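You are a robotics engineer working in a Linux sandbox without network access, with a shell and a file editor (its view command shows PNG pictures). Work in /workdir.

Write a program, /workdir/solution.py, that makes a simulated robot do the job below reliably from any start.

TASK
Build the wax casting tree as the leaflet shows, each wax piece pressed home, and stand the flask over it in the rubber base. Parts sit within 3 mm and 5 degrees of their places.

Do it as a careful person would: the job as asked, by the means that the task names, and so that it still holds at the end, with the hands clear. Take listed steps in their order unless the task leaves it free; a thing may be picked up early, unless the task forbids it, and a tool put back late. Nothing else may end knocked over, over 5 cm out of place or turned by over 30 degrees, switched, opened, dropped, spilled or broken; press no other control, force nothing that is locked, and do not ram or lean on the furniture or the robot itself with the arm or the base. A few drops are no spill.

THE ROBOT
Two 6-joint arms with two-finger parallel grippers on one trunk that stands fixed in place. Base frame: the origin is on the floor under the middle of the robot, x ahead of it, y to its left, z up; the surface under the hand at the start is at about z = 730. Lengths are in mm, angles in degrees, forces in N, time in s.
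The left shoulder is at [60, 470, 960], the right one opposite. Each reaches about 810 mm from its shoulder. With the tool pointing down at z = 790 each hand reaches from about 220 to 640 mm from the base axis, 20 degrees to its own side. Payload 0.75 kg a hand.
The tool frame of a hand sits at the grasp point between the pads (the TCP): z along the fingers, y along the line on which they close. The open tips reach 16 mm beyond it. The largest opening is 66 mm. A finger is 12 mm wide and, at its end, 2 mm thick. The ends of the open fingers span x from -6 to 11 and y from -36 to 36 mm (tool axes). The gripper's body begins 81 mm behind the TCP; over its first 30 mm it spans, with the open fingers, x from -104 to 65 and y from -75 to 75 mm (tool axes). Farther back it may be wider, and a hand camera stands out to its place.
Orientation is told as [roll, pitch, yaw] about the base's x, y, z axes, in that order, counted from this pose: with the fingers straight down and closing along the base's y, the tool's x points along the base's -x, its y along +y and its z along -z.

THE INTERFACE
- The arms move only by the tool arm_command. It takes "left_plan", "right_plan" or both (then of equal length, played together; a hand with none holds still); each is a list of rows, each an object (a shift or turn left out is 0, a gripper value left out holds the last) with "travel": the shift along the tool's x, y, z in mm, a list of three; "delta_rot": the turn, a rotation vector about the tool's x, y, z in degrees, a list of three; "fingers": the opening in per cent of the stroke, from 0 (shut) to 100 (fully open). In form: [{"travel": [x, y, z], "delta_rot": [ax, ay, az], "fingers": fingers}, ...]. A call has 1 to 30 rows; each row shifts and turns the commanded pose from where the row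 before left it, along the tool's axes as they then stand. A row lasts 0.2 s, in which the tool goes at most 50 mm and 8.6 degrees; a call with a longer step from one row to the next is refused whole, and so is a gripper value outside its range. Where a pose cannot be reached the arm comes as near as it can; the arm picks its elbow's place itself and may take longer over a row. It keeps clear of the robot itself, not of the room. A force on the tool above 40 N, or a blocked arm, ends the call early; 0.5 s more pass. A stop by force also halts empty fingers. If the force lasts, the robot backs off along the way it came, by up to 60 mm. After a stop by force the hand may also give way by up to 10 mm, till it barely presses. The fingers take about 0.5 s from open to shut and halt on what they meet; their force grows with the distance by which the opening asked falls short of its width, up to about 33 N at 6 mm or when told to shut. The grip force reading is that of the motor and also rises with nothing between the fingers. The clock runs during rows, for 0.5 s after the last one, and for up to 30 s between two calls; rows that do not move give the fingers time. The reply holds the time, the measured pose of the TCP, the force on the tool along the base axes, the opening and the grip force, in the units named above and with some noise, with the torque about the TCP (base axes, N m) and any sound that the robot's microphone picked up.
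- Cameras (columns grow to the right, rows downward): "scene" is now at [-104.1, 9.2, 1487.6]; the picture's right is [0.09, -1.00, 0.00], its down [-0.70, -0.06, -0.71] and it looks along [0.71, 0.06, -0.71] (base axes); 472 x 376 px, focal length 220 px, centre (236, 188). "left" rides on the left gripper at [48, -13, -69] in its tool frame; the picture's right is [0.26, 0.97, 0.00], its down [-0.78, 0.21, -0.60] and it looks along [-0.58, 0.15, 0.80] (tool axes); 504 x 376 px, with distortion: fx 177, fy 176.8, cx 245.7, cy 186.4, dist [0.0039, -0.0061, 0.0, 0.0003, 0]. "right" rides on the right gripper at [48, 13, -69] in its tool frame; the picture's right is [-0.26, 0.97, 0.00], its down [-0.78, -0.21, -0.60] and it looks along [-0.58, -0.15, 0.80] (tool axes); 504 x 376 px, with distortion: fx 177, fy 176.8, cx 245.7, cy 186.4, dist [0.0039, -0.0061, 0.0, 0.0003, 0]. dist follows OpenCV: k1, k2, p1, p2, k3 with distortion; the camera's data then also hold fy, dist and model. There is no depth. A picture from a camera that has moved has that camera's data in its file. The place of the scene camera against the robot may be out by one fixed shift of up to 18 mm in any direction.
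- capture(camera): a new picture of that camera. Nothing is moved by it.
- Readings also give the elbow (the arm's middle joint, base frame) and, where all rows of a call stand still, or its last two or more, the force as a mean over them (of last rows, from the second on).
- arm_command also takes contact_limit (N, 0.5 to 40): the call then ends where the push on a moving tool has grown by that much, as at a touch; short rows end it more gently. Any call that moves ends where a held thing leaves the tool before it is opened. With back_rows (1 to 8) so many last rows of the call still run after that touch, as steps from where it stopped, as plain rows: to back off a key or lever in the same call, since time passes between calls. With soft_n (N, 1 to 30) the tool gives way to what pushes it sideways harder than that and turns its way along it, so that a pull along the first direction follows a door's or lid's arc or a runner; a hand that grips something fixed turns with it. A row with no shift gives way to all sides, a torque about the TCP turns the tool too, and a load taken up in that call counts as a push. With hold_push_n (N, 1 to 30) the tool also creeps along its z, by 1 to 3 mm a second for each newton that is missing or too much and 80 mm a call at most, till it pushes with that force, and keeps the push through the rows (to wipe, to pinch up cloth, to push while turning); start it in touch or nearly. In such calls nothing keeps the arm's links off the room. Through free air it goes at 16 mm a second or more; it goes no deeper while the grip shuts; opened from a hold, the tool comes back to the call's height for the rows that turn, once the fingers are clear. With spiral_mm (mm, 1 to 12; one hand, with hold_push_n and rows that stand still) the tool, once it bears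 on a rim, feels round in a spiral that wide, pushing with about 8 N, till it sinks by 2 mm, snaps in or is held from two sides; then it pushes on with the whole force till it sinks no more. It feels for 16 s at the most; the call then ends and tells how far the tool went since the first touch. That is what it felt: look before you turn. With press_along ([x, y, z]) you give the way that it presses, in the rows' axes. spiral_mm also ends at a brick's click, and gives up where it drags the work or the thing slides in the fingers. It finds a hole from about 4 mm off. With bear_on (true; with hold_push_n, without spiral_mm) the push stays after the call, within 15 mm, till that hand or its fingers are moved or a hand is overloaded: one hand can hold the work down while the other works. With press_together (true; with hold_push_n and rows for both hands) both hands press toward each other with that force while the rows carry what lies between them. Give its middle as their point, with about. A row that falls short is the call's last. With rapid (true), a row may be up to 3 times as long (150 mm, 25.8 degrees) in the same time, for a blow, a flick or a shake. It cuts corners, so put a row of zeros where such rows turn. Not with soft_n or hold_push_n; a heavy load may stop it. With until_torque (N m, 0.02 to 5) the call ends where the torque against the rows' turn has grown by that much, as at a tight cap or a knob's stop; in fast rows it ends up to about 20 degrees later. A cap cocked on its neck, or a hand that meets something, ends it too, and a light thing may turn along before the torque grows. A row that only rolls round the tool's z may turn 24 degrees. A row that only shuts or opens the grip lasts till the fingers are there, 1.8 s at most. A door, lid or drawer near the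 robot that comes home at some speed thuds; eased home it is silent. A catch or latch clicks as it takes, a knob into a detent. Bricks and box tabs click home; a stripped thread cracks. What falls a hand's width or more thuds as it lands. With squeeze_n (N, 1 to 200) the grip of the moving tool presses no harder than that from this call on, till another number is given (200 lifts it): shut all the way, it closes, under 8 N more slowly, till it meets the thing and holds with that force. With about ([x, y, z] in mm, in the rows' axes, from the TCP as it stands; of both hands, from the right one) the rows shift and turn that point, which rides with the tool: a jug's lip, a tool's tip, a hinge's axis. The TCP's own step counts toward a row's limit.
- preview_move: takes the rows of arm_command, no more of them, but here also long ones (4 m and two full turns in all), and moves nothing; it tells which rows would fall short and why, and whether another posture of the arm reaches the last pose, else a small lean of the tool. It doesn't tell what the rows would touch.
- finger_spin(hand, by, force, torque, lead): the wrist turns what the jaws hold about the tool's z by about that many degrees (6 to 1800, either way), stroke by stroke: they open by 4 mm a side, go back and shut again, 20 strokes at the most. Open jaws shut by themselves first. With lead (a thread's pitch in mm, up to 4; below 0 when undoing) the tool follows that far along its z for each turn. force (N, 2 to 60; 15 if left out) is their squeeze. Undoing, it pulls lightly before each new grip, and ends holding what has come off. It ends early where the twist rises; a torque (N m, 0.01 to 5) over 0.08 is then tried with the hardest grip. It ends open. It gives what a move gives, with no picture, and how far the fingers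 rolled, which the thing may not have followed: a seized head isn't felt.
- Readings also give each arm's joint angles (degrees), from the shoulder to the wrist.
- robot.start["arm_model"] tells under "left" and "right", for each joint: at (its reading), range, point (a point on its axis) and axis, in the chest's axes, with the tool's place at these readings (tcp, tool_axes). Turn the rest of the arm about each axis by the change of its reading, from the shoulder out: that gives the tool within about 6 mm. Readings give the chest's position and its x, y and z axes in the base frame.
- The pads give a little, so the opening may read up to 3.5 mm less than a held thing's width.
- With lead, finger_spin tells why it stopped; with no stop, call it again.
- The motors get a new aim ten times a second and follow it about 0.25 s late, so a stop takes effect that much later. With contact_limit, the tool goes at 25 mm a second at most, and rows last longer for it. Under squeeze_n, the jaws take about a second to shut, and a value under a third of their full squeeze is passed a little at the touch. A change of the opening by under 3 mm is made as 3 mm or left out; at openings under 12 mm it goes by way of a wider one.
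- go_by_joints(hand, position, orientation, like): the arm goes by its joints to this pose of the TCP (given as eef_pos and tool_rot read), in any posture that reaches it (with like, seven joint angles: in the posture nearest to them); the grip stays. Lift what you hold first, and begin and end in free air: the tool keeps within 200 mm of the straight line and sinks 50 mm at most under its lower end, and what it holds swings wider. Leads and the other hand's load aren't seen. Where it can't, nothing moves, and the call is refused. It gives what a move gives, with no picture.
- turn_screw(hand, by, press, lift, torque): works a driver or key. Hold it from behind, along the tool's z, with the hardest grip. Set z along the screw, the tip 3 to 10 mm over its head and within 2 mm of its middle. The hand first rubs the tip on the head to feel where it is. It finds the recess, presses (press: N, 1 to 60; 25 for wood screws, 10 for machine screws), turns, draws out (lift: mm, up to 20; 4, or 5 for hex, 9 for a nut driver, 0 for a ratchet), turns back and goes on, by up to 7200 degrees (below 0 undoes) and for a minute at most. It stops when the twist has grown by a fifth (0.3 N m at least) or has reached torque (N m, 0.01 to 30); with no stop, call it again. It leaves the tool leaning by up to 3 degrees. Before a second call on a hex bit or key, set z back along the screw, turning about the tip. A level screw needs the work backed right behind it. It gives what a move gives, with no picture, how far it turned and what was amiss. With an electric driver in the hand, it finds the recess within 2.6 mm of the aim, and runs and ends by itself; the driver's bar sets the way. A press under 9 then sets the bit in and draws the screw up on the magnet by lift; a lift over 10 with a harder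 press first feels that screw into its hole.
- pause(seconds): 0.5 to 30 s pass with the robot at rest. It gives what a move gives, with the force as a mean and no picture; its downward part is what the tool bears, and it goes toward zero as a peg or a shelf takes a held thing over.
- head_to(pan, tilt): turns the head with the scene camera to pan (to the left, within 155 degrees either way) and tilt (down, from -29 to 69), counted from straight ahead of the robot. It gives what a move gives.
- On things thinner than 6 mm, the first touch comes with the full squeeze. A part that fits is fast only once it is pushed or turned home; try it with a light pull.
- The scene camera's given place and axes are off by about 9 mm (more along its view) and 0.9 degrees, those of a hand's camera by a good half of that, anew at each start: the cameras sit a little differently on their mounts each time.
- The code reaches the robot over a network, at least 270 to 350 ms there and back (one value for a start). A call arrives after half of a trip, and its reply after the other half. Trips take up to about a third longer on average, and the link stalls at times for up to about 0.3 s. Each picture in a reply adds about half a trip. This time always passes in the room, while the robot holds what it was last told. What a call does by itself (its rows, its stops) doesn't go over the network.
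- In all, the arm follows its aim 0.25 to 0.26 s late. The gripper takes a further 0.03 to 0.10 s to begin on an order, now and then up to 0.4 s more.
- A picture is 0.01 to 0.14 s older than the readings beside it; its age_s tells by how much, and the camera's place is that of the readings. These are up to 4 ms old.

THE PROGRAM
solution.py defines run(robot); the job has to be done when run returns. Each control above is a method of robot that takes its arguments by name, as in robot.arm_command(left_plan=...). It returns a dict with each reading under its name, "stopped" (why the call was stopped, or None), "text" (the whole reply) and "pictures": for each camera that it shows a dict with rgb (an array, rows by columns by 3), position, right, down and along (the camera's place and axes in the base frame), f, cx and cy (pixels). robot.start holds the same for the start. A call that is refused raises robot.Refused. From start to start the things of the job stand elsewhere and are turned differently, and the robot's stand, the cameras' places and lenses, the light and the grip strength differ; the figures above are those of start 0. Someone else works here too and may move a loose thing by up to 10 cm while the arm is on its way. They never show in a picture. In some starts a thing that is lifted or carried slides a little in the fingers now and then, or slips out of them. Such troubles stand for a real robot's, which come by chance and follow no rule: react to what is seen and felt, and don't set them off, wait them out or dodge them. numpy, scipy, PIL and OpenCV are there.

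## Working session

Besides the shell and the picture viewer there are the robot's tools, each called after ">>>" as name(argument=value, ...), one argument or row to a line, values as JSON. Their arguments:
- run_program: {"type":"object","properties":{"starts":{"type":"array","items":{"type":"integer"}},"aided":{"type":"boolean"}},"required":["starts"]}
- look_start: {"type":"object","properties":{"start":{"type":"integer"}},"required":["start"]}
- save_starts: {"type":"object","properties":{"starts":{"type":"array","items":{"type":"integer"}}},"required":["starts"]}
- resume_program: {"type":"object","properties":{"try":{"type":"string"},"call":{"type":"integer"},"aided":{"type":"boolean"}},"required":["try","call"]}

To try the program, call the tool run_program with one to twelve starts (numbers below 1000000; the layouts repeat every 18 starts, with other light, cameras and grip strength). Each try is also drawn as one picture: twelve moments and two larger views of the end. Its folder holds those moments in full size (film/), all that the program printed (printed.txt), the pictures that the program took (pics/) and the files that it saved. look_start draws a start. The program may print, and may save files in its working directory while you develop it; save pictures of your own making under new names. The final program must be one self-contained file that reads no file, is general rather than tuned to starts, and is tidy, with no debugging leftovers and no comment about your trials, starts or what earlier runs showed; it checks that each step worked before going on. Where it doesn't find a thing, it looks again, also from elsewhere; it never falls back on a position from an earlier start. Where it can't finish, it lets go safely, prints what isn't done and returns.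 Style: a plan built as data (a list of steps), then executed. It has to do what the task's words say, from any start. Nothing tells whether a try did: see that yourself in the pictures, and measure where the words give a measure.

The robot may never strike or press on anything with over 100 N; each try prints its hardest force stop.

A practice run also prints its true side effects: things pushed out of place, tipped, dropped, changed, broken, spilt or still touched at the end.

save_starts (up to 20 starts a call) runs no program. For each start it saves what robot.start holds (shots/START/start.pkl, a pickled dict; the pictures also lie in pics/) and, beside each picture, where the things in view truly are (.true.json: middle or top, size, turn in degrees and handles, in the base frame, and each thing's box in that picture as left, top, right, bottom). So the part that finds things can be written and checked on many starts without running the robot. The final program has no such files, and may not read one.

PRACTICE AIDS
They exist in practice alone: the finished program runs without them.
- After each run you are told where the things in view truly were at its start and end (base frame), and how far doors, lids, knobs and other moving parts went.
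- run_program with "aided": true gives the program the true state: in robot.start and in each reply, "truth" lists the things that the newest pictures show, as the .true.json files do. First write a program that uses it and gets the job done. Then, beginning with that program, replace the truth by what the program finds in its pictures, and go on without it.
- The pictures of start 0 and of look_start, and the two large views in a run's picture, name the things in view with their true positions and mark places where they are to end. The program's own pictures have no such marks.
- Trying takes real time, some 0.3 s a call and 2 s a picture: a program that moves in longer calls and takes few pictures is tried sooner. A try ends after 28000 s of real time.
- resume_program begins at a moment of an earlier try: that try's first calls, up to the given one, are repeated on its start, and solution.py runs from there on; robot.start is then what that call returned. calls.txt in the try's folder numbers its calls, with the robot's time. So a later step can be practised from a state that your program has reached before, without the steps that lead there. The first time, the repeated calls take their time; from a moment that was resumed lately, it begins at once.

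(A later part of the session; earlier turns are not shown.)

```bash
cd /workdir && cat src/h_search* src/c_belief*
```

```text
# -------------------------------------------------------------------------------------- search

BOARD_HEIGHT = 739.0
WORK_AREA = np.array([[-235, -390], [170, 325]])
# The pictures from which the arms' errors are first learnt: hand, place on the board, direction of the camera.
FIRST_LOOKS = [("left", (-20, 150, 50), (-1, 0.3, 1.8)), ("left", (-20, 80, 50), (0, 1, 1.5)),
               ("right", (-30, -60, 50), (-1, -0.6, 1.8)), ("right", (-50, -20, 50), (0, -1, 1.2))]


class Snapshot:
    """A picture tied to the board, with all that was known to be in it; used to find a lost thing."""

    def __init__(self, world, view, lost):
        self.view, self.camera = view, inverse(world.board.world()) @ view.camera.world()
        self.eye = self.camera[:3, 3]
        self.scene = [body for body in world.scene() if body is not lost and body.name != "link"]
        self.poses = [inverse(world.board.world()) @ body.world() for body in self.scene]
        bare = box(range(-170, 140, 15), range(-320, 330, 15), [0])
        pixels = self.pixels(bare)
        bare = pixels[view.inside(pixels) & (self.hits(bare)[1] == BOARD)]
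        self.tint = np.median(view.at(view.look(0), bare), axis=0) if len(bare) else np.zeros(3)

    def pixels(self, points):
        return self.view.pixels(carry(inverse(self.camera), points))

    def hits(self, points):
        return first_hits(self.scene, self.poses, self.eye, unit(points - self.eye))

    def stain(self, points, material):
        """How surely the picture has the colour of a wax at each point, from 0 to 1."""
        pixels, colour = self.pixels(points), LOOKS[material, :2]
        change = (self.view.at(self.view.look(0), pixels) - self.tint)[:, :2]
        return np.clip((change @ colour / (colour @ colour) - 0.3) / 0.3, 0, 1) * self.view.inside(pixels, 1)

    def spot_wax(self, shape, rejected):
        """Where the largest unexplained patch of a wax part's colour lies."""
        xs, ys = [np.arange(low, high, 2.5) for low, high in WORK_AREA.T]
        points = box(xs, ys, [0.4 * shape.radius])
        stain = self.stain(points, shape.material[0])
        marked = np.flatnonzero(stain)
        stain[marked] *= np.isin(self.hits(points[marked])[1], (TABLE, BOARD, WOOD, RUBBER, STEEL))
        for body, T in zip(self.scene, self.poses):
            if body.shape.material[0] == shape.material[0]:
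                aside = np.cross(unit(points[marked] - self.eye), carry(T, body.shape.middle) - self.eye)
                stain[marked] *= np.linalg.norm(aside, axis=1) > body.shape.radius
        for place in rejected:
            stain *= np.linalg.norm(points - place, axis=1) > 30
        density = cv2.GaussianBlur(stain.reshape(len(xs), len(ys)), (0, 0), shape.radius / 6).ravel()
        return points[density.argmax()] if density.max() > 0.04 else None

    def spot_flask(self, area, rejected):
        """The pose within an area at which the flask's holes and its dark mouth best match the picture."""
        holes = np.array([hole for hole in FLASK_HOLES if abs(wrap(hole[0])) < 40], float)
        places = box(*[np.arange(low, high, 3.0) for low, high in area.T], [0])
        places[(places[:, 0] < -200) | (places[:, 1] < -350), 2] = -9
        for place in rejected:
            places = places[np.linalg.norm((places - place)[:, :2], axis=1) > 15]
        facing = np.arctan2(*(self.eye - places).T[1::-1]) / DEG
        light, scores, yaws = self.view.look(0)[..., 2].copy(), [], np.arange(-15, 15, 5)
        rings = np.array([np.c_[circle(radius, 12)[1:], np.full(12, FLASK_HEIGHT)] for radius in (52, 34)])
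        around, mouth = self.view.at(light, self.pixels(places[:, None] + rings[:, None]))
        darkness = np.clip(around - mouth, -0.05, 0.12).mean(1)
        for yaw in yaws:
            angles = (facing[:, None] + yaw + holes[:, 0] + np.reshape([0, -15, 15], (3, 1, 1))) * DEG
            wall = np.stack([np.cos(angles), np.sin(angles), 0 * angles], -1) * FLASK_RADIUS + holes[:, 1:] * EZ
            pixels = self.pixels(places[:, None] + wall)
            hole, left, right = self.view.at(light, pixels)
            depth = np.minimum(left, right) - hole - np.abs(left - right) / 2
            scores.append((np.clip(depth, -0.03, 0.08) * self.view.inside(pixels).all(0)).mean(1) + 0.3 * darkness)
        i, j = np.unravel_index(np.argmax(scores), np.shape(scores))
        return shift(*places[j]) @ spin(facing[j] + yaws[i]) if scores[i][j] > 0.025 else None

    def spot(self, body, rejected):
        """Roughly where the middle of a lost thing is, on the board; None if it is not to be seen."""
        if body.name != "flask":
            return self.spot_wax(body.shape, rejected)
        T = self.spot_flask(WORK_AREA, rejected)
        return None if T is None else carry(T, body.shape.middle)


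def match_silhouettes(snapshots, shape, middle, rng):
    """The pose near a place at which a wax part best covers its colour in all the snapshots."""
    cell, cells = shape.radius / 13, 48
    filling = shape.filling(0.75 * cell)
    centroid, screens = filling.mean(0), []
    for shot in snapshots:
        along = unit(middle - shot.eye)
        across = unit(np.cross(along, EZ))
        axes, far = np.array([across, np.cross(along, across), along]), np.linalg.norm(middle - shot.eye)
        points = middle + box(*[(np.arange(cells) + 0.5 - cells / 2) * cell] * 2, [0]) @ axes
        distance, material, _ = shot.hits(points)
        free = (distance > far - 15) & (material != shape.material[0]) & shot.view.inside(shot.pixels(points))
        screens.append((axes, far, ((shot.stain(points, shape.material[0]) - 0.4) * free).astype(np.float32)))

    def cover(turns, shifts):
        total = 0
        for axes, far, worth in screens:
            seen = ((axes @ turns.as_matrix()) @ (filling - centroid).T + (shifts @ axes.T)[..., None]).astype(np.float32)
            i, j = np.clip(seen[:, :2] * (far / cell) / (far + seen[:, 2:]) + cells / 2, 0, cells - 1).astype(int).swapaxes(0, 1)
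            covered = np.zeros((len(shifts), cells * cells), np.float32)
            np.put_along_axis(covered, i * cells + j, 1, axis=1)
            total = total + covered @ worth
        return total

    grid = box(*[(np.arange(cells) + 0.5 - cells / 2) * cell] * 2)
    centres = [np.maximum(worth, 1e-6) @ grid[:, :2] / np.maximum(worth, 1e-6).sum() for _, _, worth in screens]
    offset = np.linalg.lstsq(np.vstack([axes[:2] for axes, _, _ in screens]), np.concatenate(centres), rcond=0.1)[0]
    tilts = np.r_[np.zeros(200), rng.uniform(0, 60, 1000), np.arccos(rng.uniform(-1, 0.5, 1800)) / DEG]
    turns = Rotation.from_euler("ZYZ", np.c_[rng.uniform(0, 360, 3000), tilts, rng.uniform(0, 360, 3000)], degrees=True)
    shifts = np.tile(offset, (len(tilts), 1))
    scores = cover(turns, shifts)
    best = np.concatenate([group[np.argsort(-scores[group])[:12]] for group in np.split(np.arange(3000), [200, 1200])])
    for keep, size in zip((36, 24, 12, 8, 4, 3, 2, 1), (1, 0.8, 0.6, 0.5, 0.4, 0.3, 0.2, 0.2)):
        pick = np.repeat(best, 700 // len(best)).reshape(len(best), -1)
        jitter = rng.standard_normal((*pick.shape, 6)) * spread(1.3 * cell, 8) * size
        jitter[:, 0] = 0
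        jitter = jitter.reshape(-1, 6)
        turns, shifts = Rotation.from_rotvec(jitter[:, 3:]) * turns[pick.ravel()], shifts[pick.ravel()] + jitter[:, :3]
        scores = cover(turns, shifts)
        best = scores.reshape(pick.shape).argmax(1) + np.arange(len(pick)) * pick.shape[1]
        best = best[np.argsort(-scores[best])[:keep]]
    return pose(turns[best[0]].as_matrix(), middle + shifts[best[0]]) @ shift(*-centroid)


def overview(world):
    """A picture of the scene camera with both arms out of its way."""
    clear_hands(world)
    return View(world.ask("capture", camera="scene")["pictures"]["scene"], world.head)


def behold(world, arm, place, radius, distance, direction):
    """Fits a picture of a place on the board, taken as nearly as may be from a given direction."""
    points = carry(world.board.world(), place + radius * np.array([EX, -EX, EY, -EY]) + 0.5 * radius * EZ)
    wanted = points.mean(0) + distance * unit(direction)
    cost = lambda eyes: np.linalg.norm(eyes - wanted, axis=1) / distance
    if not watch(world, arm, points, (0.7 * distance, 1.6 * distance), cost, safe_height(world)):
        return None
    view = arm.view()
    world.fit(view, arm)
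    if world.board.samples > 100 and world.board.support < 0.25:
        world.refit(view, arm, arm.joints, 0.7 * JOINT_ERRORS, [world.board])
    return view


def nearest_free_arm(world, place):
    point = carry(world.board.world(), place)
    return min((arm for arm in world.arms if not arm.held), key=lambda arm: np.linalg.norm(arm.kinematics.shoulder - point))


def safe_height(world):
    """How low a searching hand may go: above all things whose place is unknown."""
    return world.board.position[2] + (GREEN_TOP + 2 if world.flask in world.things else FLASK_HEIGHT)


def inspect(world, body, place):
    """Looks closely at a place and enters the lost thing if it is there."""
    arm, radius, shots = nearest_free_arm(world, place), body.shape.radius, []
    toward = arm.kinematics.shoulder - carry(world.board.world(), place)
    for side in (0,) if body is world.flask else (-50, 50):
        direction = carry(spin(side), unit(toward * [1, 1, 0])) + EZ
        view = behold(world, arm, place, min(radius, 40), 70 + 2 * radius, direction)
        if view:
            shots.append(Snapshot(world, view, body))
    if not shots:
        return False
    if body is world.flask:
        T, sigma = shots[-1].spot_flask(place[:2] + [[-25], [25]], []), spread((3, 3, 2), (0.7, 0.7, 4))
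    else:
        T, sigma = match_silhouettes(shots, body.shape, place, world.rng), spread(2, 4)
    if T is None:
        return False
    body.reset(world.board, T, np.zeros(6))
    for _ in range(2):
        body.loosen(sigma, shift(*body.shape.middle))
        shots[-1].view.fit([body], world.scene(arm) + [body], world.rng, [body])
    if body.support < body.least + 0.04 or carry(body.T, body.shape.corners)[:, 2].min() < -14:
        return False
    world.things.append(body)
    body.misses = 0
    return True


def lookouts(world, body):
    """Snapshots in which to seek a lost thing: from the head, then from the hands over each quarter."""
    view = overview(world)
    world.fit(view)
    yield Snapshot(world, view, body)
    quarters = box((-110, 50), (-260, -80, 80, 240), [50])
    for place in quarters[np.argsort(cdist(quarters, [body.T[:3, 3]])[:, 0])]:
        arm = nearest_free_arm(world, place)
        view = behold(world, arm, place, 30, 230, carry(spin(world.rng.uniform(120, 240)), [1, 0, 2]))
        if view:
            yield Snapshot(world, view, body)


def find(world, body):
    """Seeks a loose thing from scratch."""
    clear_hands(world)
    world.things = [thing for thing in world.things if thing is not body]
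    for _ in range(2):
        rejected = []
        for shot in lookouts(world, body):
            place = shot.spot(body, rejected)
            if place is not None:
                if inspect(world, body, place):
                    return
                rejected.append(place)
    raise Trouble(f"the {body.name} is nowhere to be seen")


def find_board(world):
    """Finds the board with the base and the racked pieces, then checks it with both hand cameras."""
    kit = [world.board, world.base] + [piece for name in RACKS for piece in world.stock[name]]
    furniture = [world.body(name, world.board, np.eye(4)) for name in ("table", "leaflet")]
    poses = np.array([shift(x, y, BOARD_HEIGHT) @ spin(yaw)
                      for x, y, yaw in box(range(340, 680, 7), range(-300, 240, 7), (-8, -4, 0, 4, 8))])
    for pan, tilt in ((0, 52), (-12, 46), (12, 58)):
        world.ask("head_to", pan=pan, tilt=tilt)
        picture = world.ask("capture", camera="scene")["pictures"]["scene"]
        world.head = Frame(world.belief, None, picture_pose(picture), spread((10, 10, 16), 0.8))
        view = overview(world)
        world.board.T = poses[len(poses) // 2]
        best = poses[view.scan(world.board, kit, kit + furniture, poses).argmax()]
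        world.board.reset(None, best, spread((25, 25, 4), (0.1, 0.1, 2)))
        if view.fit(kit, kit + furniture, world.rng, [world.board]):
            break
    else:
        raise Trouble("the board is nowhere to be seen")
    world.things, world.fixtures = kit, world.fixtures + furniture
    for side, place, direction in FIRST_LOOKS:
        behold(world, getattr(world, side), np.array(place), 30, 260, np.array(direction))

# -------------------------------------------------------------------------------------- belief

class Belief:
    """The covariance of all that is uncertain. Each node owns some entries of the error state."""

    def __init__(self):
        self.nodes, self.P = [], np.zeros((0, 0))

    def add(self, node, sigma):
        self.nodes.append(node)
        self.P = block_diag(self.P, np.diag(sigma ** 2))
        return slice(len(self.P) - len(sigma), len(self.P))

    def root(self):
        values, vectors = np.linalg.eigh(self.P)
        return vectors * np.sqrt(np.maximum(values, 0))

    def correct(self, x, P):
        for node in self.nodes:
            node.absorb(x[node.slot])
        self.P = (P + P.T) / 2

    def measure(self, H, error, sigma):
        gain = self.P @ H.T @ np.linalg.inv(H @ self.P @ H.T + np.diag(sigma ** 2))
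        self.correct(gain @ error, self.P - gain @ H @ self.P)


class Frame:
    """A pose on a parent frame; with sigma it is uncertain and part of the belief."""

    def __init__(self, belief, parent, T, sigma=None):
        self.belief, self.parent, self.T = belief, parent, T
        self.slot = None if sigma is None else belief.add(self, sigma)

    def absorb(self, x):
        self.T = self.T @ twist(x)

    def world(self, x=None):
        T = self.T if x is None or self.slot is None else self.T @ twist(x[self.slot])
        return self.parent.world(x) @ T if self.parent else T

    @property
    def position(self):
        return self.world()[:3, 3]

    def jacobian(self):
        """The twist of this frame, in the world's axes, for each entry of the error state."""
        J = self.parent.jacobian() if self.parent else np.zeros((6, len(self.belief.P)))
        if self.slot is not None:
            J[:, self.slot] += adjoint(self.world())
        return J

    def doubt(self, other):
        """The standard deviations of this frame's pose against another frame."""
        J = adjoint(inverse(self.world())) @ (self.jacobian() - other.jacobian())
        return np.sqrt(np.diag(J @ self.belief.P @ J.T))

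    def loosen(self, sigma, at=np.eye(4)):
        """Allows for an unknown movement, told in the axes of the local pose `at`."""
        A = adjoint(at) * sigma
        self.belief.P[self.slot, self.slot] += A @ A.T

    def reset(self, parent, T, sigma, at=np.eye(4)):
        self.parent, self.T = parent, T
        self.belief.P[self.slot, :] = self.belief.P[:, self.slot] = 0
        self.loosen(sigma, at)

    def attach(self, parent):
        """Hands the frame over to another parent without moving it."""
        T, F = self.world(), np.eye(len(self.belief.P))
        F[self.slot] = adjoint(inverse(T)) @ (self.jacobian() - parent.jacobian())
        self.belief.P = F @ self.belief.P @ F.T
        self.parent, self.T = parent, inverse(parent.world()) @ T

    def pin(self, T, sigma, at=np.eye(4)):
        """Takes the pose on the parent to be T, as firmly as sigma says in the axes of `at`."""
        H = np.zeros((6, len(self.belief.P)))
        H[:, self.slot] = adjoint(inverse(at))
        self.belief.measure(H, untwist(inverse(self.T @ at) @ T @ at), sigma)


class Body(Frame):
    """A solid at a frame.

    support: the share of its outline found in the last picture, of which `least` is needed to accept it.
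    footing: the same for its peg alone.
    """

    def __init__(self, belief, name, shape, parent, T, sigma=None):
        super().__init__(belief, parent, T, sigma)
        self.name, self.shape = name, shape
        self.support = self.footing = self.samples = self.misses = 0
        self.placed, self.least = False, {"flask": 0.3, "board": 0.5}.get(name, 0.4)

    @property
    def middle(self):
        return carry(self.world(), self.shape.middle)
```

```bash
cd /workdir && sed -n 120,346p src/e_arm.py
```

```text
NUDGES = np.array(list(itertools.product(range(-3, 4), repeat=3)))
WANDER = spread(0.5, 0.15)
FINGERS = [finger(side) for side in (-1, 1)]
FINGER_COVERS = [finger(side, grow=0.9) for side in (-1, 1)]
HOUSING = Shape((ROBOT, [box((-27, 27), (-76, 76), (-128, -81)), box((-104, -20), (-23, 23), (-155, -88)),
                         post(0, 0, -235, -128, 32, sides=8)]))
LINK = Shape((ROBOT, [post(0, 0, -20, 320, 32, sides=8)]))


def finger_balls(shape):
    """Balls (x, y, z, radius) that trace the surface of a finger."""
    balls = []
    for part in shape.parts:
        low, high = part.reshape(2, 4, 3)
        for share in np.linspace(0, 1, 10 if part[:, 2].max() > 0 else 2, endpoint=False):
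            corners = low + share * (high - low)
            balls += [[*(a + b) / 2, 0] for a, b in itertools.combinations_with_replacement(corners, 2)]
    return np.unique(np.round(balls, 2), axis=0)


FINGER_BALLS = [finger_balls(shape) for shape in FINGERS]
HOUSING_BALLS = np.array([[x, y, z, 14] for x in (-14, 14) for y in range(-64, 65, 16) for z in (-94, -115)]
                         + [[x, y, z, 15] for x in (-91, -68, -40) for y in (-10, 10) for z in (-103, -124, -142)]
                         + [[0, 0, z, 36] for z in (-150, -175, -200)], float)


class Arm:
    """One arm with its gripper and camera."""

    def __init__(self, world, name):
        self.world, self.name, self.belief = world, name, world.belief
        start, belief = world.robot.start, world.belief
        self.kinematics = Kinematics(start["arm_model"][name], np.array(start["chest position"]))
        self.joints = Joints(belief, self.kinematics)
        self.tool = Frame(belief, self.joints, np.eye(4), WANDER)
        self.fingers = [Body(belief, "finger", shape, self.tool, np.eye(4)) for shape in FINGERS]
        self.covers = [Body(belief, "finger", shape, self.tool, np.eye(4)) for shape in FINGER_COVERS]
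        self.links = [Body(belief, "link", LINK, None, np.eye(4)) for _ in range(2)]
        self.housing = Body(belief, "housing", HOUSING, self.tool, np.eye(4))
        self.parts = self.covers + [self.housing] + self.links
        self.move, self.weight, self.droop = None, 0, np.zeros(6)
        self.read(start)
        self.mount = inverse(self.kinematics.forward(self.q)) @ picture_pose(start["pictures"][name])
        self.camera = Frame(belief, self.tool, self.mount, spread((3, 3, 8), 0.5))
        self.command = self.q.copy()
        View(start["pictures"][name], self.camera).fit(self.fingers, self.fingers, world.rng)

    @property
    def q(self):
        return self.joints.q

    @property
    def held(self):
        return self.move and self.move.body

    def read(self, reply):
        R = Rotation.from_euler("xyz", reply[self.name + "_tool_rot"], degrees=True).as_matrix() @ TOOL_DOWN
        angles = np.array(reply[self.name + "_joint angles"])[JOINTS]
        self.moved_to(self.kinematics.polish(angles, pose(R, reply[self.name + "_eef_pos"])))
        self.gap = reply[self.name + "_finger_gap"]
        self.force = np.array(reply.get(self.name + "_mean force", reply[self.name + "_force"]))
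        _, points, axes = self.joints.chain()
        torques = np.cross(axes, points[4] - points) @ self.force / 1000 + axes @ reply[self.name + "_torque"]
        self.lag = -(torques / STIFFNESS + self.droop) / FRICTION_SHOWN
        for side, plain, cover in zip((-1, 1), self.fingers, self.covers):
            plain.T = cover.T = shift(y=side * self.gap / 2)

    def moved_to(self, q):
        """Takes new joint readings; what was learnt of the local error fades with the distance."""
        kept, slot, P = np.exp(-np.linalg.norm(q - self.q) / 60), self.tool.slot, self.belief.P
        P[slot, :] *= kept
        P[:, slot] *= kept
        self.tool.loosen(WANDER * np.sqrt(1 - kept ** 2))
        self.tool.T, self.joints.q = twist(kept * untwist(self.tool.T)), q
        _, points, axes = self.joints.chain()
        for link, a, b in zip(self.links, points[[1, 2]], points[[2, 4]]):
            link.T = pose(np.c_[np.cross(axes[1], unit(b - a)), axes[1], unit(b - a)], a)

    def view(self):
        picture = self.world.ask("capture", camera=self.name)["pictures"][self.name]
        self.moved_to(self.kinematics.polish(self.q, picture_pose(picture) @ inverse(self.mount)))
        return View(picture, self.camera)

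    def pose_at(self, q):
        return self.kinematics.forward(q + self.joints.offset(q)) @ self.tool.T

    def angles_for(self, poses):
        """The joint readings at which the tool truly stands at these poses; NaN where it cannot."""
        q = self.kinematics.solve(poses @ inverse(self.tool.T)) - self.joints.offset(self.q)
        q[~within_limits(q)] = np.nan
        return q

    def exact(self, T):
        q = self.kinematics.solve(T @ inverse(self.tool.T))[0]
        if np.isnan(q).any():
            raise Trouble(f"the {self.name} arm cannot reach")
        q = self.kinematics.polish(q, T @ inverse(self.tool.T))
        return q - self.joints.offset(q - self.joints.offset(q))

    def balls(self, q, gap, load=()):
        """Points and radii that cover the arm and the balls of its load."""
        T, points, _ = self.kinematics.chain(q + self.joints.offset(q))
        x, y, z = self.camera.T[:3, 3]
        local = np.vstack([FINGER_BALLS[0] - [0, gap / 2, 0, 0], FINGER_BALLS[1] + [0, gap / 2, 0, 0], HOUSING_BALLS,
                           [[self.mount[0, 3] + 6, self.mount[1, 3], self.mount[2, 3] - 7, 15], [x, y, z, 4]],
                           np.reshape(load, (-1, 4))])
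        links = np.vstack([np.linspace(points[4], points[2], 8), np.linspace(points[2], points[1], 8)[1:5]])
        return (np.vstack([carry(T @ self.tool.T, local[:, :3]), links]),
                np.r_[local[:, 3], np.full(len(links), 38)])

    def droop_at(self, q):
        """How far ahead each joint has to be aimed to bear the weight of the held thing."""
        if not self.weight:
            return np.zeros(6)
        T, points, axes = self.kinematics.chain(q)
        levers = np.cross(axes, carry(T @ self.held.T, self.held.shape.middle) - points)[:, 2]
        return self.weight * levers / 1000 / STIFFNESS

    def send(self, commands, gap=None):
        """Plays joint commands, a row for each; tells whether all of them ran."""
        rows, last = [], self.kinematics.forward(self.command + self.droop)
        for command in commands:
            self.droop = self.droop_at(command)
            goal = self.kinematics.forward(command + self.droop)
            step = untwist(inverse(last) @ goal)
            count = int(max(np.linalg.norm(step[:3]) / 49, np.linalg.norm(step[3:]) / DEG / 8.4)) + 1
            for left in range(count, 0, -1):
                step = untwist(inverse(last) @ goal) / left
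                step[:3] = step[:3].round(1)
                rows.append({"travel": step[:3].tolist(), "delta_rot": (step[3:] / DEG).tolist()})
                last = last @ twist(step)
        if gap is not None:
            rows[0]["fingers"] = float(np.clip(100 * gap / FULL_GAP, 0, 100))
        self.command = np.array(commands[-1])
        return self.play(rows, last)

    def play(self, rows, goal):
        for first in range(0, len(rows), 30):
            reply = self.world.ask("arm_command", **{self.name + "_plan": rows[first:first + 30]})
            if reply["stopped"] or "out of reach" in reply["text"]:
                self.command = self.q - self.droop
                return False
        self.command = self.kinematics.polish(self.command + self.droop, goal) - self.droop
        return True

    def follow(self, path, gap=None, relax=True):
        """Moves along a joint path, aiming ahead of each joint by as much as its friction needs."""
        aims, lag = [], np.clip(self.command - self.q, *BAND)
        for before, q in zip([self.q, *path], path):
            lag = np.clip(lag + (q - before) * 20, *BAND)
            aims.append(q + lag)
        lead = int(abs(aims[0][1] - path[0][1] - self.command[1] + self.q[1]) / 0.8)
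        aims = list(np.linspace(self.command, aims[0], lead + 2)[1:]) + aims[1:]
        done = self.send(aims + [aims[-1]] + [path[-1] if relax else aims[-1]] * 3, gap)
        self.trim()
        return done

    def trim(self):
        """In free air and without a weight the force readings tell where the joints are really aimed."""
        if not self.weight and (np.abs(self.lag - np.clip(self.lag, *BAND)) < 0.4).all():
            self.command += 0.4 * (self.q + self.lag - self.command)

    def levers(self, point):
        """The shift of a point of the hand for one degree of each joint."""
        _, points, axes = self.joints.chain()
        return np.cross(axes, point - points).T * DEG

    def per_mm(self, q):
        """The turn of each joint that shifts the tool by one mm along each axis."""
        T, points, axes = self.kinematics.chain(q)
        return np.linalg.inv(np.vstack([np.cross(axes, T[:3, 3] - points).T * DEG, axes.T]))[:, :3]

    def nudge(self, point, error, weights):
        """Shifts the aim so that slip and creep will carry a point of the hand by `error`.

        The aim is not turned, as the robot follows small turns only coarsely.
        """
        T, per_mm = self.joints.world(), self.per_mm(self.q)
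        lag, best = (self.lag + self.command - self.q) / 2, np.zeros(3)
        band = np.minimum(BAND[0], lag), np.maximum(BAND[1], lag)
        for size in (3, 1, 0.3, 0.1):
            shifts = best + size * NUDGES
            lags = lag + shifts @ per_mm.T
            moves = lags - np.clip(lags, *band) * np.exp(-2 / CREEP)
            misses = (moves @ self.levers(point).T - error) * weights
            best = shifts[((misses ** 2).sum(1) + 0.01 * (shifts ** 2).sum(1)).argmin()]
        travel = (best @ T[:3, :3]).round(1)
        goal = self.kinematics.forward(self.command + self.droop) @ shift(*travel)
        if not self.play([{"travel": travel.tolist()}, {}, {}], goal):
            raise Trouble(f"the {self.name} arm was stopped")

    def press(self, goal, point, force, sway=0):
        """Aims at a pose such that a point of the hand bears straight down, wiggling by sway (mm) to free it."""
        goal = self.exact(goal)
        torques = self.levers(point).T @ (-force * EZ) / DEG / 1000
        aim = goal + torques / STIFFNESS + np.clip((goal - self.q) * 5, *BAND)
        wiggle = np.vstack([circle(0.5 * sway, 5), circle(sway, 5)[1:]]) if sway else np.zeros((1, 2))
        aims = [aim + self.per_mm(aim)[:, :2] @ side for side in wiggle]
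        self.send([np.minimum(q, STOPS) for q in [(self.command + aim) / 2, *aims, aim, aim]])

    def slacken(self):
        self.send(list(np.linspace(self.command, self.q, 4)[1:]) + [self.q] * 2)

    def grip(self, gap, rest=3):
        self.send([self.command] * rest, gap)

    def glide(self, a, b, speed=30):
        """A joint path from a to b that starts and ends gently; speed is in mm a row."""
        step = untwist(inverse(self.kinematics.forward(a)) @ self.kinematics.forward(b))
        length = max(np.linalg.norm(step[:3]), 5.5 * np.linalg.norm(step[3:]) / DEG, 4.5 * np.abs(b - a).max())
        share = np.linspace(0, 1, int(1.3 * length / speed) + 3)[1:]
        return list(a + np.outer(share - 0.6 * np.sin(2 * np.pi * share) / (2 * np.pi), b - a))

    def slide(self, goal, step=5, relax=True):
        """Moves the tool along a straight line; step is in mm a row."""
        start = self.tool.world()
        way = untwist(inverse(start) @ goal)
        count = int(max(np.linalg.norm(way[:3]), 2 * np.linalg.norm(way[3:]) / DEG) / step) + 1
        if not self.follow([self.exact(between(start, goal, (i + 1) / count)) for i in range(count)], relax=relax):
            raise Trouble(f"the {self.name} arm was stopped")


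def lean(azimuth, tilt, roll=0):
    """The tool pointing down, tilted towards an azimuth with its camera beneath, then rolled."""
    return spin(azimuth) @ spin(-tilt, EY) @ pose(TOOL_DOWN) @ spin(roll)
```

```bash
cd /workdir && cat xt.py | cut -c1-220; cat t41b.py; cat t97.py
```

```text
# tracing (development only)
RESUME=None
START=int(os.getcwd().split('start')[-1].split('_')[0]) if 'start' in os.getcwd() else -1
exec_cfg=dict(
STEPS={57:[0,1,2,3,4,10],62:[0,1,2,3,5,6,10],66:[0,1,2,3,5,7,9,10],64:[0,1,2,3,4,10]},
DROPS={57:[('ring',1,.05),('ring',3,.5)],62:[('leaf',1,.4),('leaf',3,.1)],66:[('red',1,.4),('green',1,.5),('fan',1,.4),('flask',1,.05)],64:[('ring',1,.3),('ring',2,.65),('ring',4,1)]},
)#CFG
STEPS=exec_cfg['STEPS'].get(START);DROPS=list(exec_cfg['DROPS'].get(START,[]));COUNT={}
def _follow(o,arm,path,gap=None,relax=True):
    if arm.held and DEV.get('drop') is not None and len(path)>9 and np.abs(path[-1]-arm.q).max()>6:
        k=max(1,int(DEV['drop']*len(path)));DEV['drop']=None;o(arm,path[:k]);log('  DROP at',carry(inverse(DEV['W'].board.world()),arm.held.position).round(0))
        arm.grip(arm.gap+14,rest=4);arm.grip(0,rest=4)
        if k<len(path): return o(arm,path[k:],gap,relax)
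        return True
    return o(arm,path,gap,relax)
hook('follow',_follow,Arm)
def _plan(o,W):
    p=o(W)
    if STEPS: p=[p[i] for i in STEPS]
    DEV['plan']=p;DEV['W']=W
    return [(w,(lambda W,*a,i=i,f=f:_step(i,f,W,*a)),a) for i,(w,f,a) in enumerate(p)]
def _step(i,f,W,*a):
    DEV['step']=i;log('=== step',i,DEV['plan'][i][0],'cpu %.0f'%_tm.process_time())
    if 0<i<4 or i>7: stash(W)
    return f(W,*a)
hook('make_plan',_plan)
def _pick(o,W,m):
    g=m.grip;log('PICK',m.arm.name,m.body.name,'at',carry(inverse(W.board.world()),m.body.position).round(1),'tilt %.0f askew %d'%(angle_between(-g.hold[:3,2],EZ),g.askew),'to',m.seat.T[:3,3],'relay' if m.seat.parent is 
    DEV['m']=m;o(W,m);n=m.body.name
    if not getattr(m.body,'was_picked',0):
        m.body.was_picked=1;COUNT[n]=COUNT.get(n,0)+1
        for d in DROPS:
            if d[:2]==(n,COUNT[n]): DEV['drop']=d[2]
    log(' held: gap %.1f slip'%m.arm.gap,_slip(m.arm),'F',m.arm.force.round(0))
def _slip(arm):
    b=arm.held;g=arm.move.grip;x=untwist(inverse(inverse(g.hold)@g.frame)@b.T@g.frame);x[3:]/=DEG;return x.round(1)
hook('pick',_pick)
def _shut(o,arm,body,grip):
    x=untwist(inverse(body.world()@grip.take)@arm.tool.world());x[3:]/=DEG
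    try: o(arm,body,grip)
    finally: log(' shut: off',x.round(1),'gap %.1f'%arm.gap,'F',arm.force.round(0))
hook('shut_on',_shut)
def _at(arm):
    m=DEV['m'];return rel(m.body,m.seat.world()@spin(m.turn))
def _study(o,W,arm,eyes,*a):
    DEV['note']='study';n=len(DEV['fits'])
    try: o(W,arm,eyes,*a)
    finally:
        b=DEV['m'].body;log('  study',''.join(str(int(f['ok'])) for f in DEV['fits'][n:]),'sup %.2f/%d f%.2f'%(b.support,b.samples,b.footing),'at',_at(arm),'sd',b.doubt(DEV['m'].seat.parent)[:3].round(2),'slip',_slip(arm
hook('study',_study)
def _obs(o,W,arm,seat):
    ok=o(W,arm,seat);log('  observer',ok,carry(inverse(seat.world()),W.other(arm).camera.position).round(0),'own',carry(inverse(seat.world()),arm.camera.position).round(0));return ok
hook('post_observer',_obs)
def _tr(arm):
    if arm.held:
        m=DEV['m'];u=unit((m.seat.world()[:3,3]-arm.kinematics.shoulder)*[1,1,0]);d=m.body.position-m.seat.world()[:3,3]
        DEV.setdefault('tr',[]).append('(%.1f %.1f|%.1f|%.0f)'%(d@u,d@np.cross(EZ,u),_at(arm)[2],arm.force[2]))
def _flush(): t=' '.join(DEV.get('tr',[]));DEV['tr']=[];return t
def _nudge(o,arm,*a): o(arm,*a);_tr(arm)
hook('nudge',_nudge,Arm)
def _press(o,arm,g,p,f,sway=0): o(arm,g,p,f,sway);DEV.setdefault('tr',[]).append('%d%s:'%(f,'~' if sway else ''));_tr(arm)
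hook('press',_press,Arm)
def _lower(o,W,m,*a):
    r=None
    try: r=o(W,m,*a);return r
    finally: log('  lower',r,_flush())
hook('lower',_lower)
def _dip(o,W,m,e):
    _tr(m.arm);DEV['dip']=True
    try: return o(W,m,e)
    finally: DEV['dip']=False;log('  dip',_flush())
hook('hook_in',_dip)
def _slide(o,arm,*a,**k):
    o(arm,*a,**k)
    if DEV.get('dip'): _tr(arm);DEV['tr'].append('%.1f°'%np.hypot(*_at(arm)[3:5]))
hook('slide',_slide,Arm)
def _enter(o,m):
    r=None
    try: r=o(m);return r
    finally: log('  enter',r,_flush(),DEV['W'].sounds)
hook('enter',_enter)
def _push(o,W,m):
    try: o(W,m)
    finally: log('  push',_flush(),W.sounds)
hook('press_home',_push)
def _release(o,W,m):
    try: o(W,m)
    finally: log(' released',m.body.name,'at',rel(m.body,m.seat.world()),'sup %.2f/%d'%(m.body.support,m.body.samples),'base',rel(W.base,W.board.world()))
    stash(W)
hook('release',_release)
def _inspect(o,W,b,place):
    DEV['note']='inspect';r=o(W,b,place);log(' inspect',b.name,np.round(place),r,rel(b,W.board.world()),'world',b.middle.round(1),'sup %.2f/%d'%(b.support,b.samples));return r
hook('inspect',_inspect)
def _confirm(o,W,arm,b):
    DEV['note']='confirm';T=b.world()
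    try: o(W,arm,b)
    finally: log('  confirm',b.name,'sup %.2f/%d'%(b.support,b.samples),'moved',rel(b,T))
hook('confirm',_confirm)
def _init(o,s,*a): o(s,*a);log('  TROUBLE',a[0] if a else '')
Trouble.__init__=lambda s,*a:_init(Exception.__init__,s,*a)
_job=run
def run(robot):
    if not RESUME: return _job(robot)
    DEV['base']=int(RESUME.split('_')[-1][:-4]);W,DEV['plan'],first=unstash(robot,RESUME);DEV['W']=W
    for i,(w,f,a) in list(enumerate(DEV['plan']))[first:]:
        _step(i,f,W,*a)
from t40 import *
import t40
R=Room.route;stat=[]
def route(s,a,b,p):
    n=[0];c=R(s,a,b,p)
    if c:
        path=np.vstack([np.linspace(x,y,12) for x,y in zip(c,c[1:])]);rnd=any(abs(np.delete(x-y,1)).max()>1e-6 for x,y in list(zip(c,c[1:]))[:1]+list(zip(c,c[1:]))[-1:]) and len(c)>2
        stat.append((len(c),sum(abs(np.delete(x-y,1)).max()>1e-6 for x,y in zip(c,c[1:])),p))
    else: stat.append((0,0,p))
    return c
Room.route=route
for n in sys.argv[1:]:
    stat.clear();trial(int(n));print('   routes',len(stat),'none',sum(s[0]==0 for s in stat),'straight',sum(s[0]==2 for s in stat),'random',sum(s[1]>1 for s in stat))
from env import *
import types
_x=open('/workdir/xk.py').read();exec(_x[_x.index('def _named'):_x.index('def hook')])
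def getW(run,call): return unstash(Rb(),'/workdir/runs/%s/st_%d.pkl'%(run,call))[0]
if __name__=='__main__':
  W=getW('034_start43',404);a=W.right;print(a.joints.errors,a.gap,a.q,a.camera.T[:3,3])
  R=Room(W,a,a.gap,alone=True)
  for q in ([53,55,75,-143,18,154],[53,54,76,-143,18,154],[52,52,77,-142,17,152],[50,49,80,-141,17,150],[48,46,83,-139,16,148],[45,42,86,-138,15,145],[43,39,88,-137,14,143],[42,38,90,-136,14,142]):
    q=np.array(q,float);print(q,R.at(q,50).round(1),R.at(q+[0,1.5,0,0,0,0],50).round(1),a.pose_at(q)[:3,3].round(0))
```

```bash
cd /workdir && cat t40.py | cut -c1-240; cat env.py xk.py | cut -c1-240; cat runs/036_start62/printed.txt | tail -20; ls runs/036_start62/ | head -30
```

```text
from fake import *
import fake,env
LAY={0:((470,70),(-103,-5,-173),(96,-51,56),(18,-157)),1:((420,-80),(-130,-103,120,28),(-51,-270,89),(42,-158)),3:((420,-80),(-70,-114,-6),(-80,-340,102,54),(74,-167)),4:((520,-180),(46,-295,86),(50,-144,179),(-174,9)),5:((470,70),(-80,-260
G=env.__dict__;G['FLASK_WEIGHT']=0
def fit(s,wanted,scene,rng,needed=()):
    for b in wanted: b.support,b.samples,b.footing=.8,100,1
    return True
View.fit=fit
def trial(n,verbose=True):
    r=Fake(n);W=World(r);b,red,green,fl=LAY[n];W.board.T=shift(*b,739)
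    for body,p in((W.red,red),(W.green,green),(W.flask,(*fl,0))):
        T=spin(p[2])@spin(p[3] if len(p)>3 else 0,unit(np.array([1,1.,0])) if body is W.red else EX);body.T=shift(p[0],p[1],-carry(T,body.shape.corners)[:,2].min()-(9 if p[0]<-190 or p[1]<-335 else 0))@T
    W.things=[W.board,W.base]+[x for v in W.stock.values() for x in v];W.fixtures+=[W.body(k,W.board,np.eye(4)) for k in('table','leaflet')]
    cur={};log=[]
    def wrap_(name,f):
        o=G[name];G[name]=lambda *a,**k:f(o,*a,**k);return o
    def shut(o,arm,body,grip): r.width=lambda h:grip.width;return o(arm,body,grip)
    def ins(o,world,m):
        cur['m']=m;g=m.grip;q=m.arm.exact(m.seat.world()@spin(m.turn)@g.hold)
        log.append('%s%s t%d%s s%.0f b%.0f%s'%(m.arm.name[0].upper(),m.body.name,angle_between(-g.hold[:3,2],EZ)+.5,' k%d'%g.askew if g.askew else ' EDGE' if g.width>15 else '',q[1],q[4],' RELAY' if m.seat.parent is W.board else ''));return
    def obs(o,world,arm,seat):
        ok=o(world,arm,seat);log[-1]+=' o%d'%np.linalg.norm(world.other(arm).camera.position-seat.world()[:3,3]) if ok else ' NOOBS';return ok
    def ent(o,m):
        if m.seat.snaps: return o(m)
        m.arm.slide(m.goal(0))
    old={k:wrap_(k,f) for k,f in(('enter',ent),('shut_on',shut),('insert',ins),('post_observer',obs))}
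    def after(h):
        m=cur.get('m')
        if m and m.arm.held and m.arm.name==h:
            T=r.K[h].forward(r.q[h])@m.body.T;p=carry(inverse(m.seat.world()),T[:3,3])
            if p[2]<1 and np.hypot(*p[:2])<15: return 'snap'
    r.after=after;t0=time.time();clear_hands(W)
    try:
        for what,act,args in make_plan(W)[2:]:
            act(W,*args)
            if act in (G['take_stance'],G['turn_tree']): log.append('TURN %.0f'%heading(W.base.T))
    except Trouble as e:
        log.append('FAIL '+what+': '+str(e))
    G.update(old);print(n,'cpu %.0f sim %.0f calls %d pics %d'%(time.time()-t0,r.t,r.calls,r.pics),'; '.join(log),flush=True)
if __name__=='__main__':
    for n in sys.argv[1:]: trial(int(n))
import glob,pickle,sys,time
exec(''.join(open(f).read() for f in sorted(glob.glob('/workdir/src/*.py'))))
from tools import up,save,grid,plot,rot,rd
np.set_printoptions(suppress=True,precision=2,linewidth=160)
def dev(run):
    path=(glob.glob(f'/workdir/runs/{run}/dev.pkl') or glob.glob(f'/workdir/runs/{run}*/dev.pkl'))[0];Z={};C={}
    class U(pickle.Unpickler):
        def persistent_load(s,i):
            if i not in C:
                if i//60 not in Z: Z[i//60]=np.load(path[:-7]+'rgb_%d.npz'%(i//60))
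                C[i]=Z[i//60]['arr_%d'%(i%60)]
            return C[i]
    return U(open(path,'rb')).load()
def toolpose(r,h): return pose(Rotation.from_euler('xyz',r[h+'_tool_rot'],degrees=True).as_matrix()@TOOL_DOWN,r[h+'_eef_pos'])
def series(D,h):
    S=D['log'][0][2];K=Kinematics(S['arm_model'][h],np.array(S['chest position']));C=toolpose(S,h);out=[]
    for i,(n,k,r) in enumerate(D['log']):
        if n!='arm_command' or h+'_plan' not in k: continue
        for row in k[h+'_plan']: C=C@twist(np.r_[np.round(row.get('travel',[0]*3),1),np.radians(row.get('delta_rot',[0]*3))])
        raw=np.array(r[h+'_joint angles'])[JOINTS];q=K.polish(raw,toolpose(r,h));c=K.polish(K.solve(C)[0],C)
        T,P,A=K.chain(q);tau=np.cross(A,T[:3,3]-P)@r[h+'_force']/1000+A@r[h+'_torque']
        if r['stopped']: C=toolpose(r,h)
        out.append(dict(i=i,t=r['time_s'],raw=raw,q=q,c=c,tau=tau,F=np.array(r[h+'_force']),p=T[:3,3]))
    return {k:np.array([o[k] for o in out]) for k in out[0]}
def series2(D,h):
    S=D['log'][0][2];K=Kinematics(S['arm_model'][h],np.array(S['chest position']));C=toolpose(S,h);out=[]
    for i,(n,k,r) in enumerate(D['log']):
        if h+'_eef_pos' not in r: continue
        for row in k.get(h+'_plan',[]): C=C@twist(np.r_[np.round(row.get('travel',[0]*3),1),np.radians(row.get('delta_rot',[0]*3))])
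        raw=np.array(r[h+'_joint angles'])[JOINTS];q=K.polish(raw,toolpose(r,h));c=K.polish(K.solve(C)[0],C)
        T,P,A=K.chain(q);F=np.array(r.get(h+'_mean force',r[h+'_force']));M=np.array(r[h+'_torque']);Jv=np.cross(A,P[4]-P)/1000
        if r.get('stopped'): C=toolpose(r,h)
        out.append(dict(i=i,t=r['time_s'],raw=raw,q=q,c=c,tau=Jv@F+A@M,F=F,M=M,p=T[:3,3],Jv=Jv,A=A))
    return {k:np.array([o[k] for o in out]) for k in out[0]}
_x=open('/workdir/xk_old.py').read();exec(_x[_x.index('def _named'):_x.index('def spiral')])
class Rb: pass
SURV={1:2444,3:2019,4:2149,10:1827,17:2026}
def survey(s): return unstash(Rb(),'survey_%d'%SURV[s])
# shared experiment helpers (development only)
import os, pickle, types
def log(*a):
    with open('trace.txt','a') as f: print('[%d %.0fs]'%(ncall(),DEV.get('t',0)),*a,file=f)
def ncall(): return len(DEV['log'])-1+DEV.get('base',0)
def rel(a,T):
    x=untwist(inverse(T)@a.world());x[3:]/=DEG;return x.round(1)
def _named():
    g=globals();d={'class:'+k:v for k,v in g.items() if isinstance(v,(type,types.FunctionType)) and v.__module__==World.__module__}
    d.update({'shape:'+k:v for k,v in SHAPES.items()});d.update({'f%d'%i:v for i,v in enumerate(FINGERS+FINGER_COVERS+[HOUSING,LINK])});d['PARKED']=PARKED;return d
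def stash(W):
    ids={id(v):k for k,v in _named().items()};ids[id(W.robot)]='robot'
    class P(pickle.Pickler):
        def persistent_id(s,o): return ids.get(id(o))
    with open('st_%d.pkl'%ncall(),'wb') as f: P(f).dump((W,DEV['plan'],DEV['step']))
    log('STASH')
def unstash(robot,path):
    d={**_named(),'robot':robot}
    class U(pickle.Unpickler):
        def persistent_load(s,k): return d[k]
    return U(open(path,'rb')).load()
def hook(name,f,owner=None):
    if owner: o=getattr(owner,name);setattr(owner,name,lambda *a,**k:f(o,*a,**k))
    else: o=globals()[name];globals()[name]=lambda *a,**k:f(o,*a,**k)
Done: find the board.
Done: find the tiers and the flask.
Trying again: the red cannot be taken to its place.
Trying again: the red cannot be taken to its place.
Trying again: the red cannot be taken to its place.
Trying again: the red cannot be taken to its place.
Trying again: the red cannot be taken to its place.
Trying again: the red cannot be taken to its place.
Trying again: the red cannot be taken to its place.
Giving up: the red cannot be taken to its place. Not done: press the red tier into the base; bring the cups within reach; press the green tier into the red one; press the leaves into the green cups; take the hands clear.
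calls.txt
dev.pkl
film
film.png
pics
printed.txt
rgb_0.npz
solution.py
st_13.pkl
st_40.pkl
trace.txt
```

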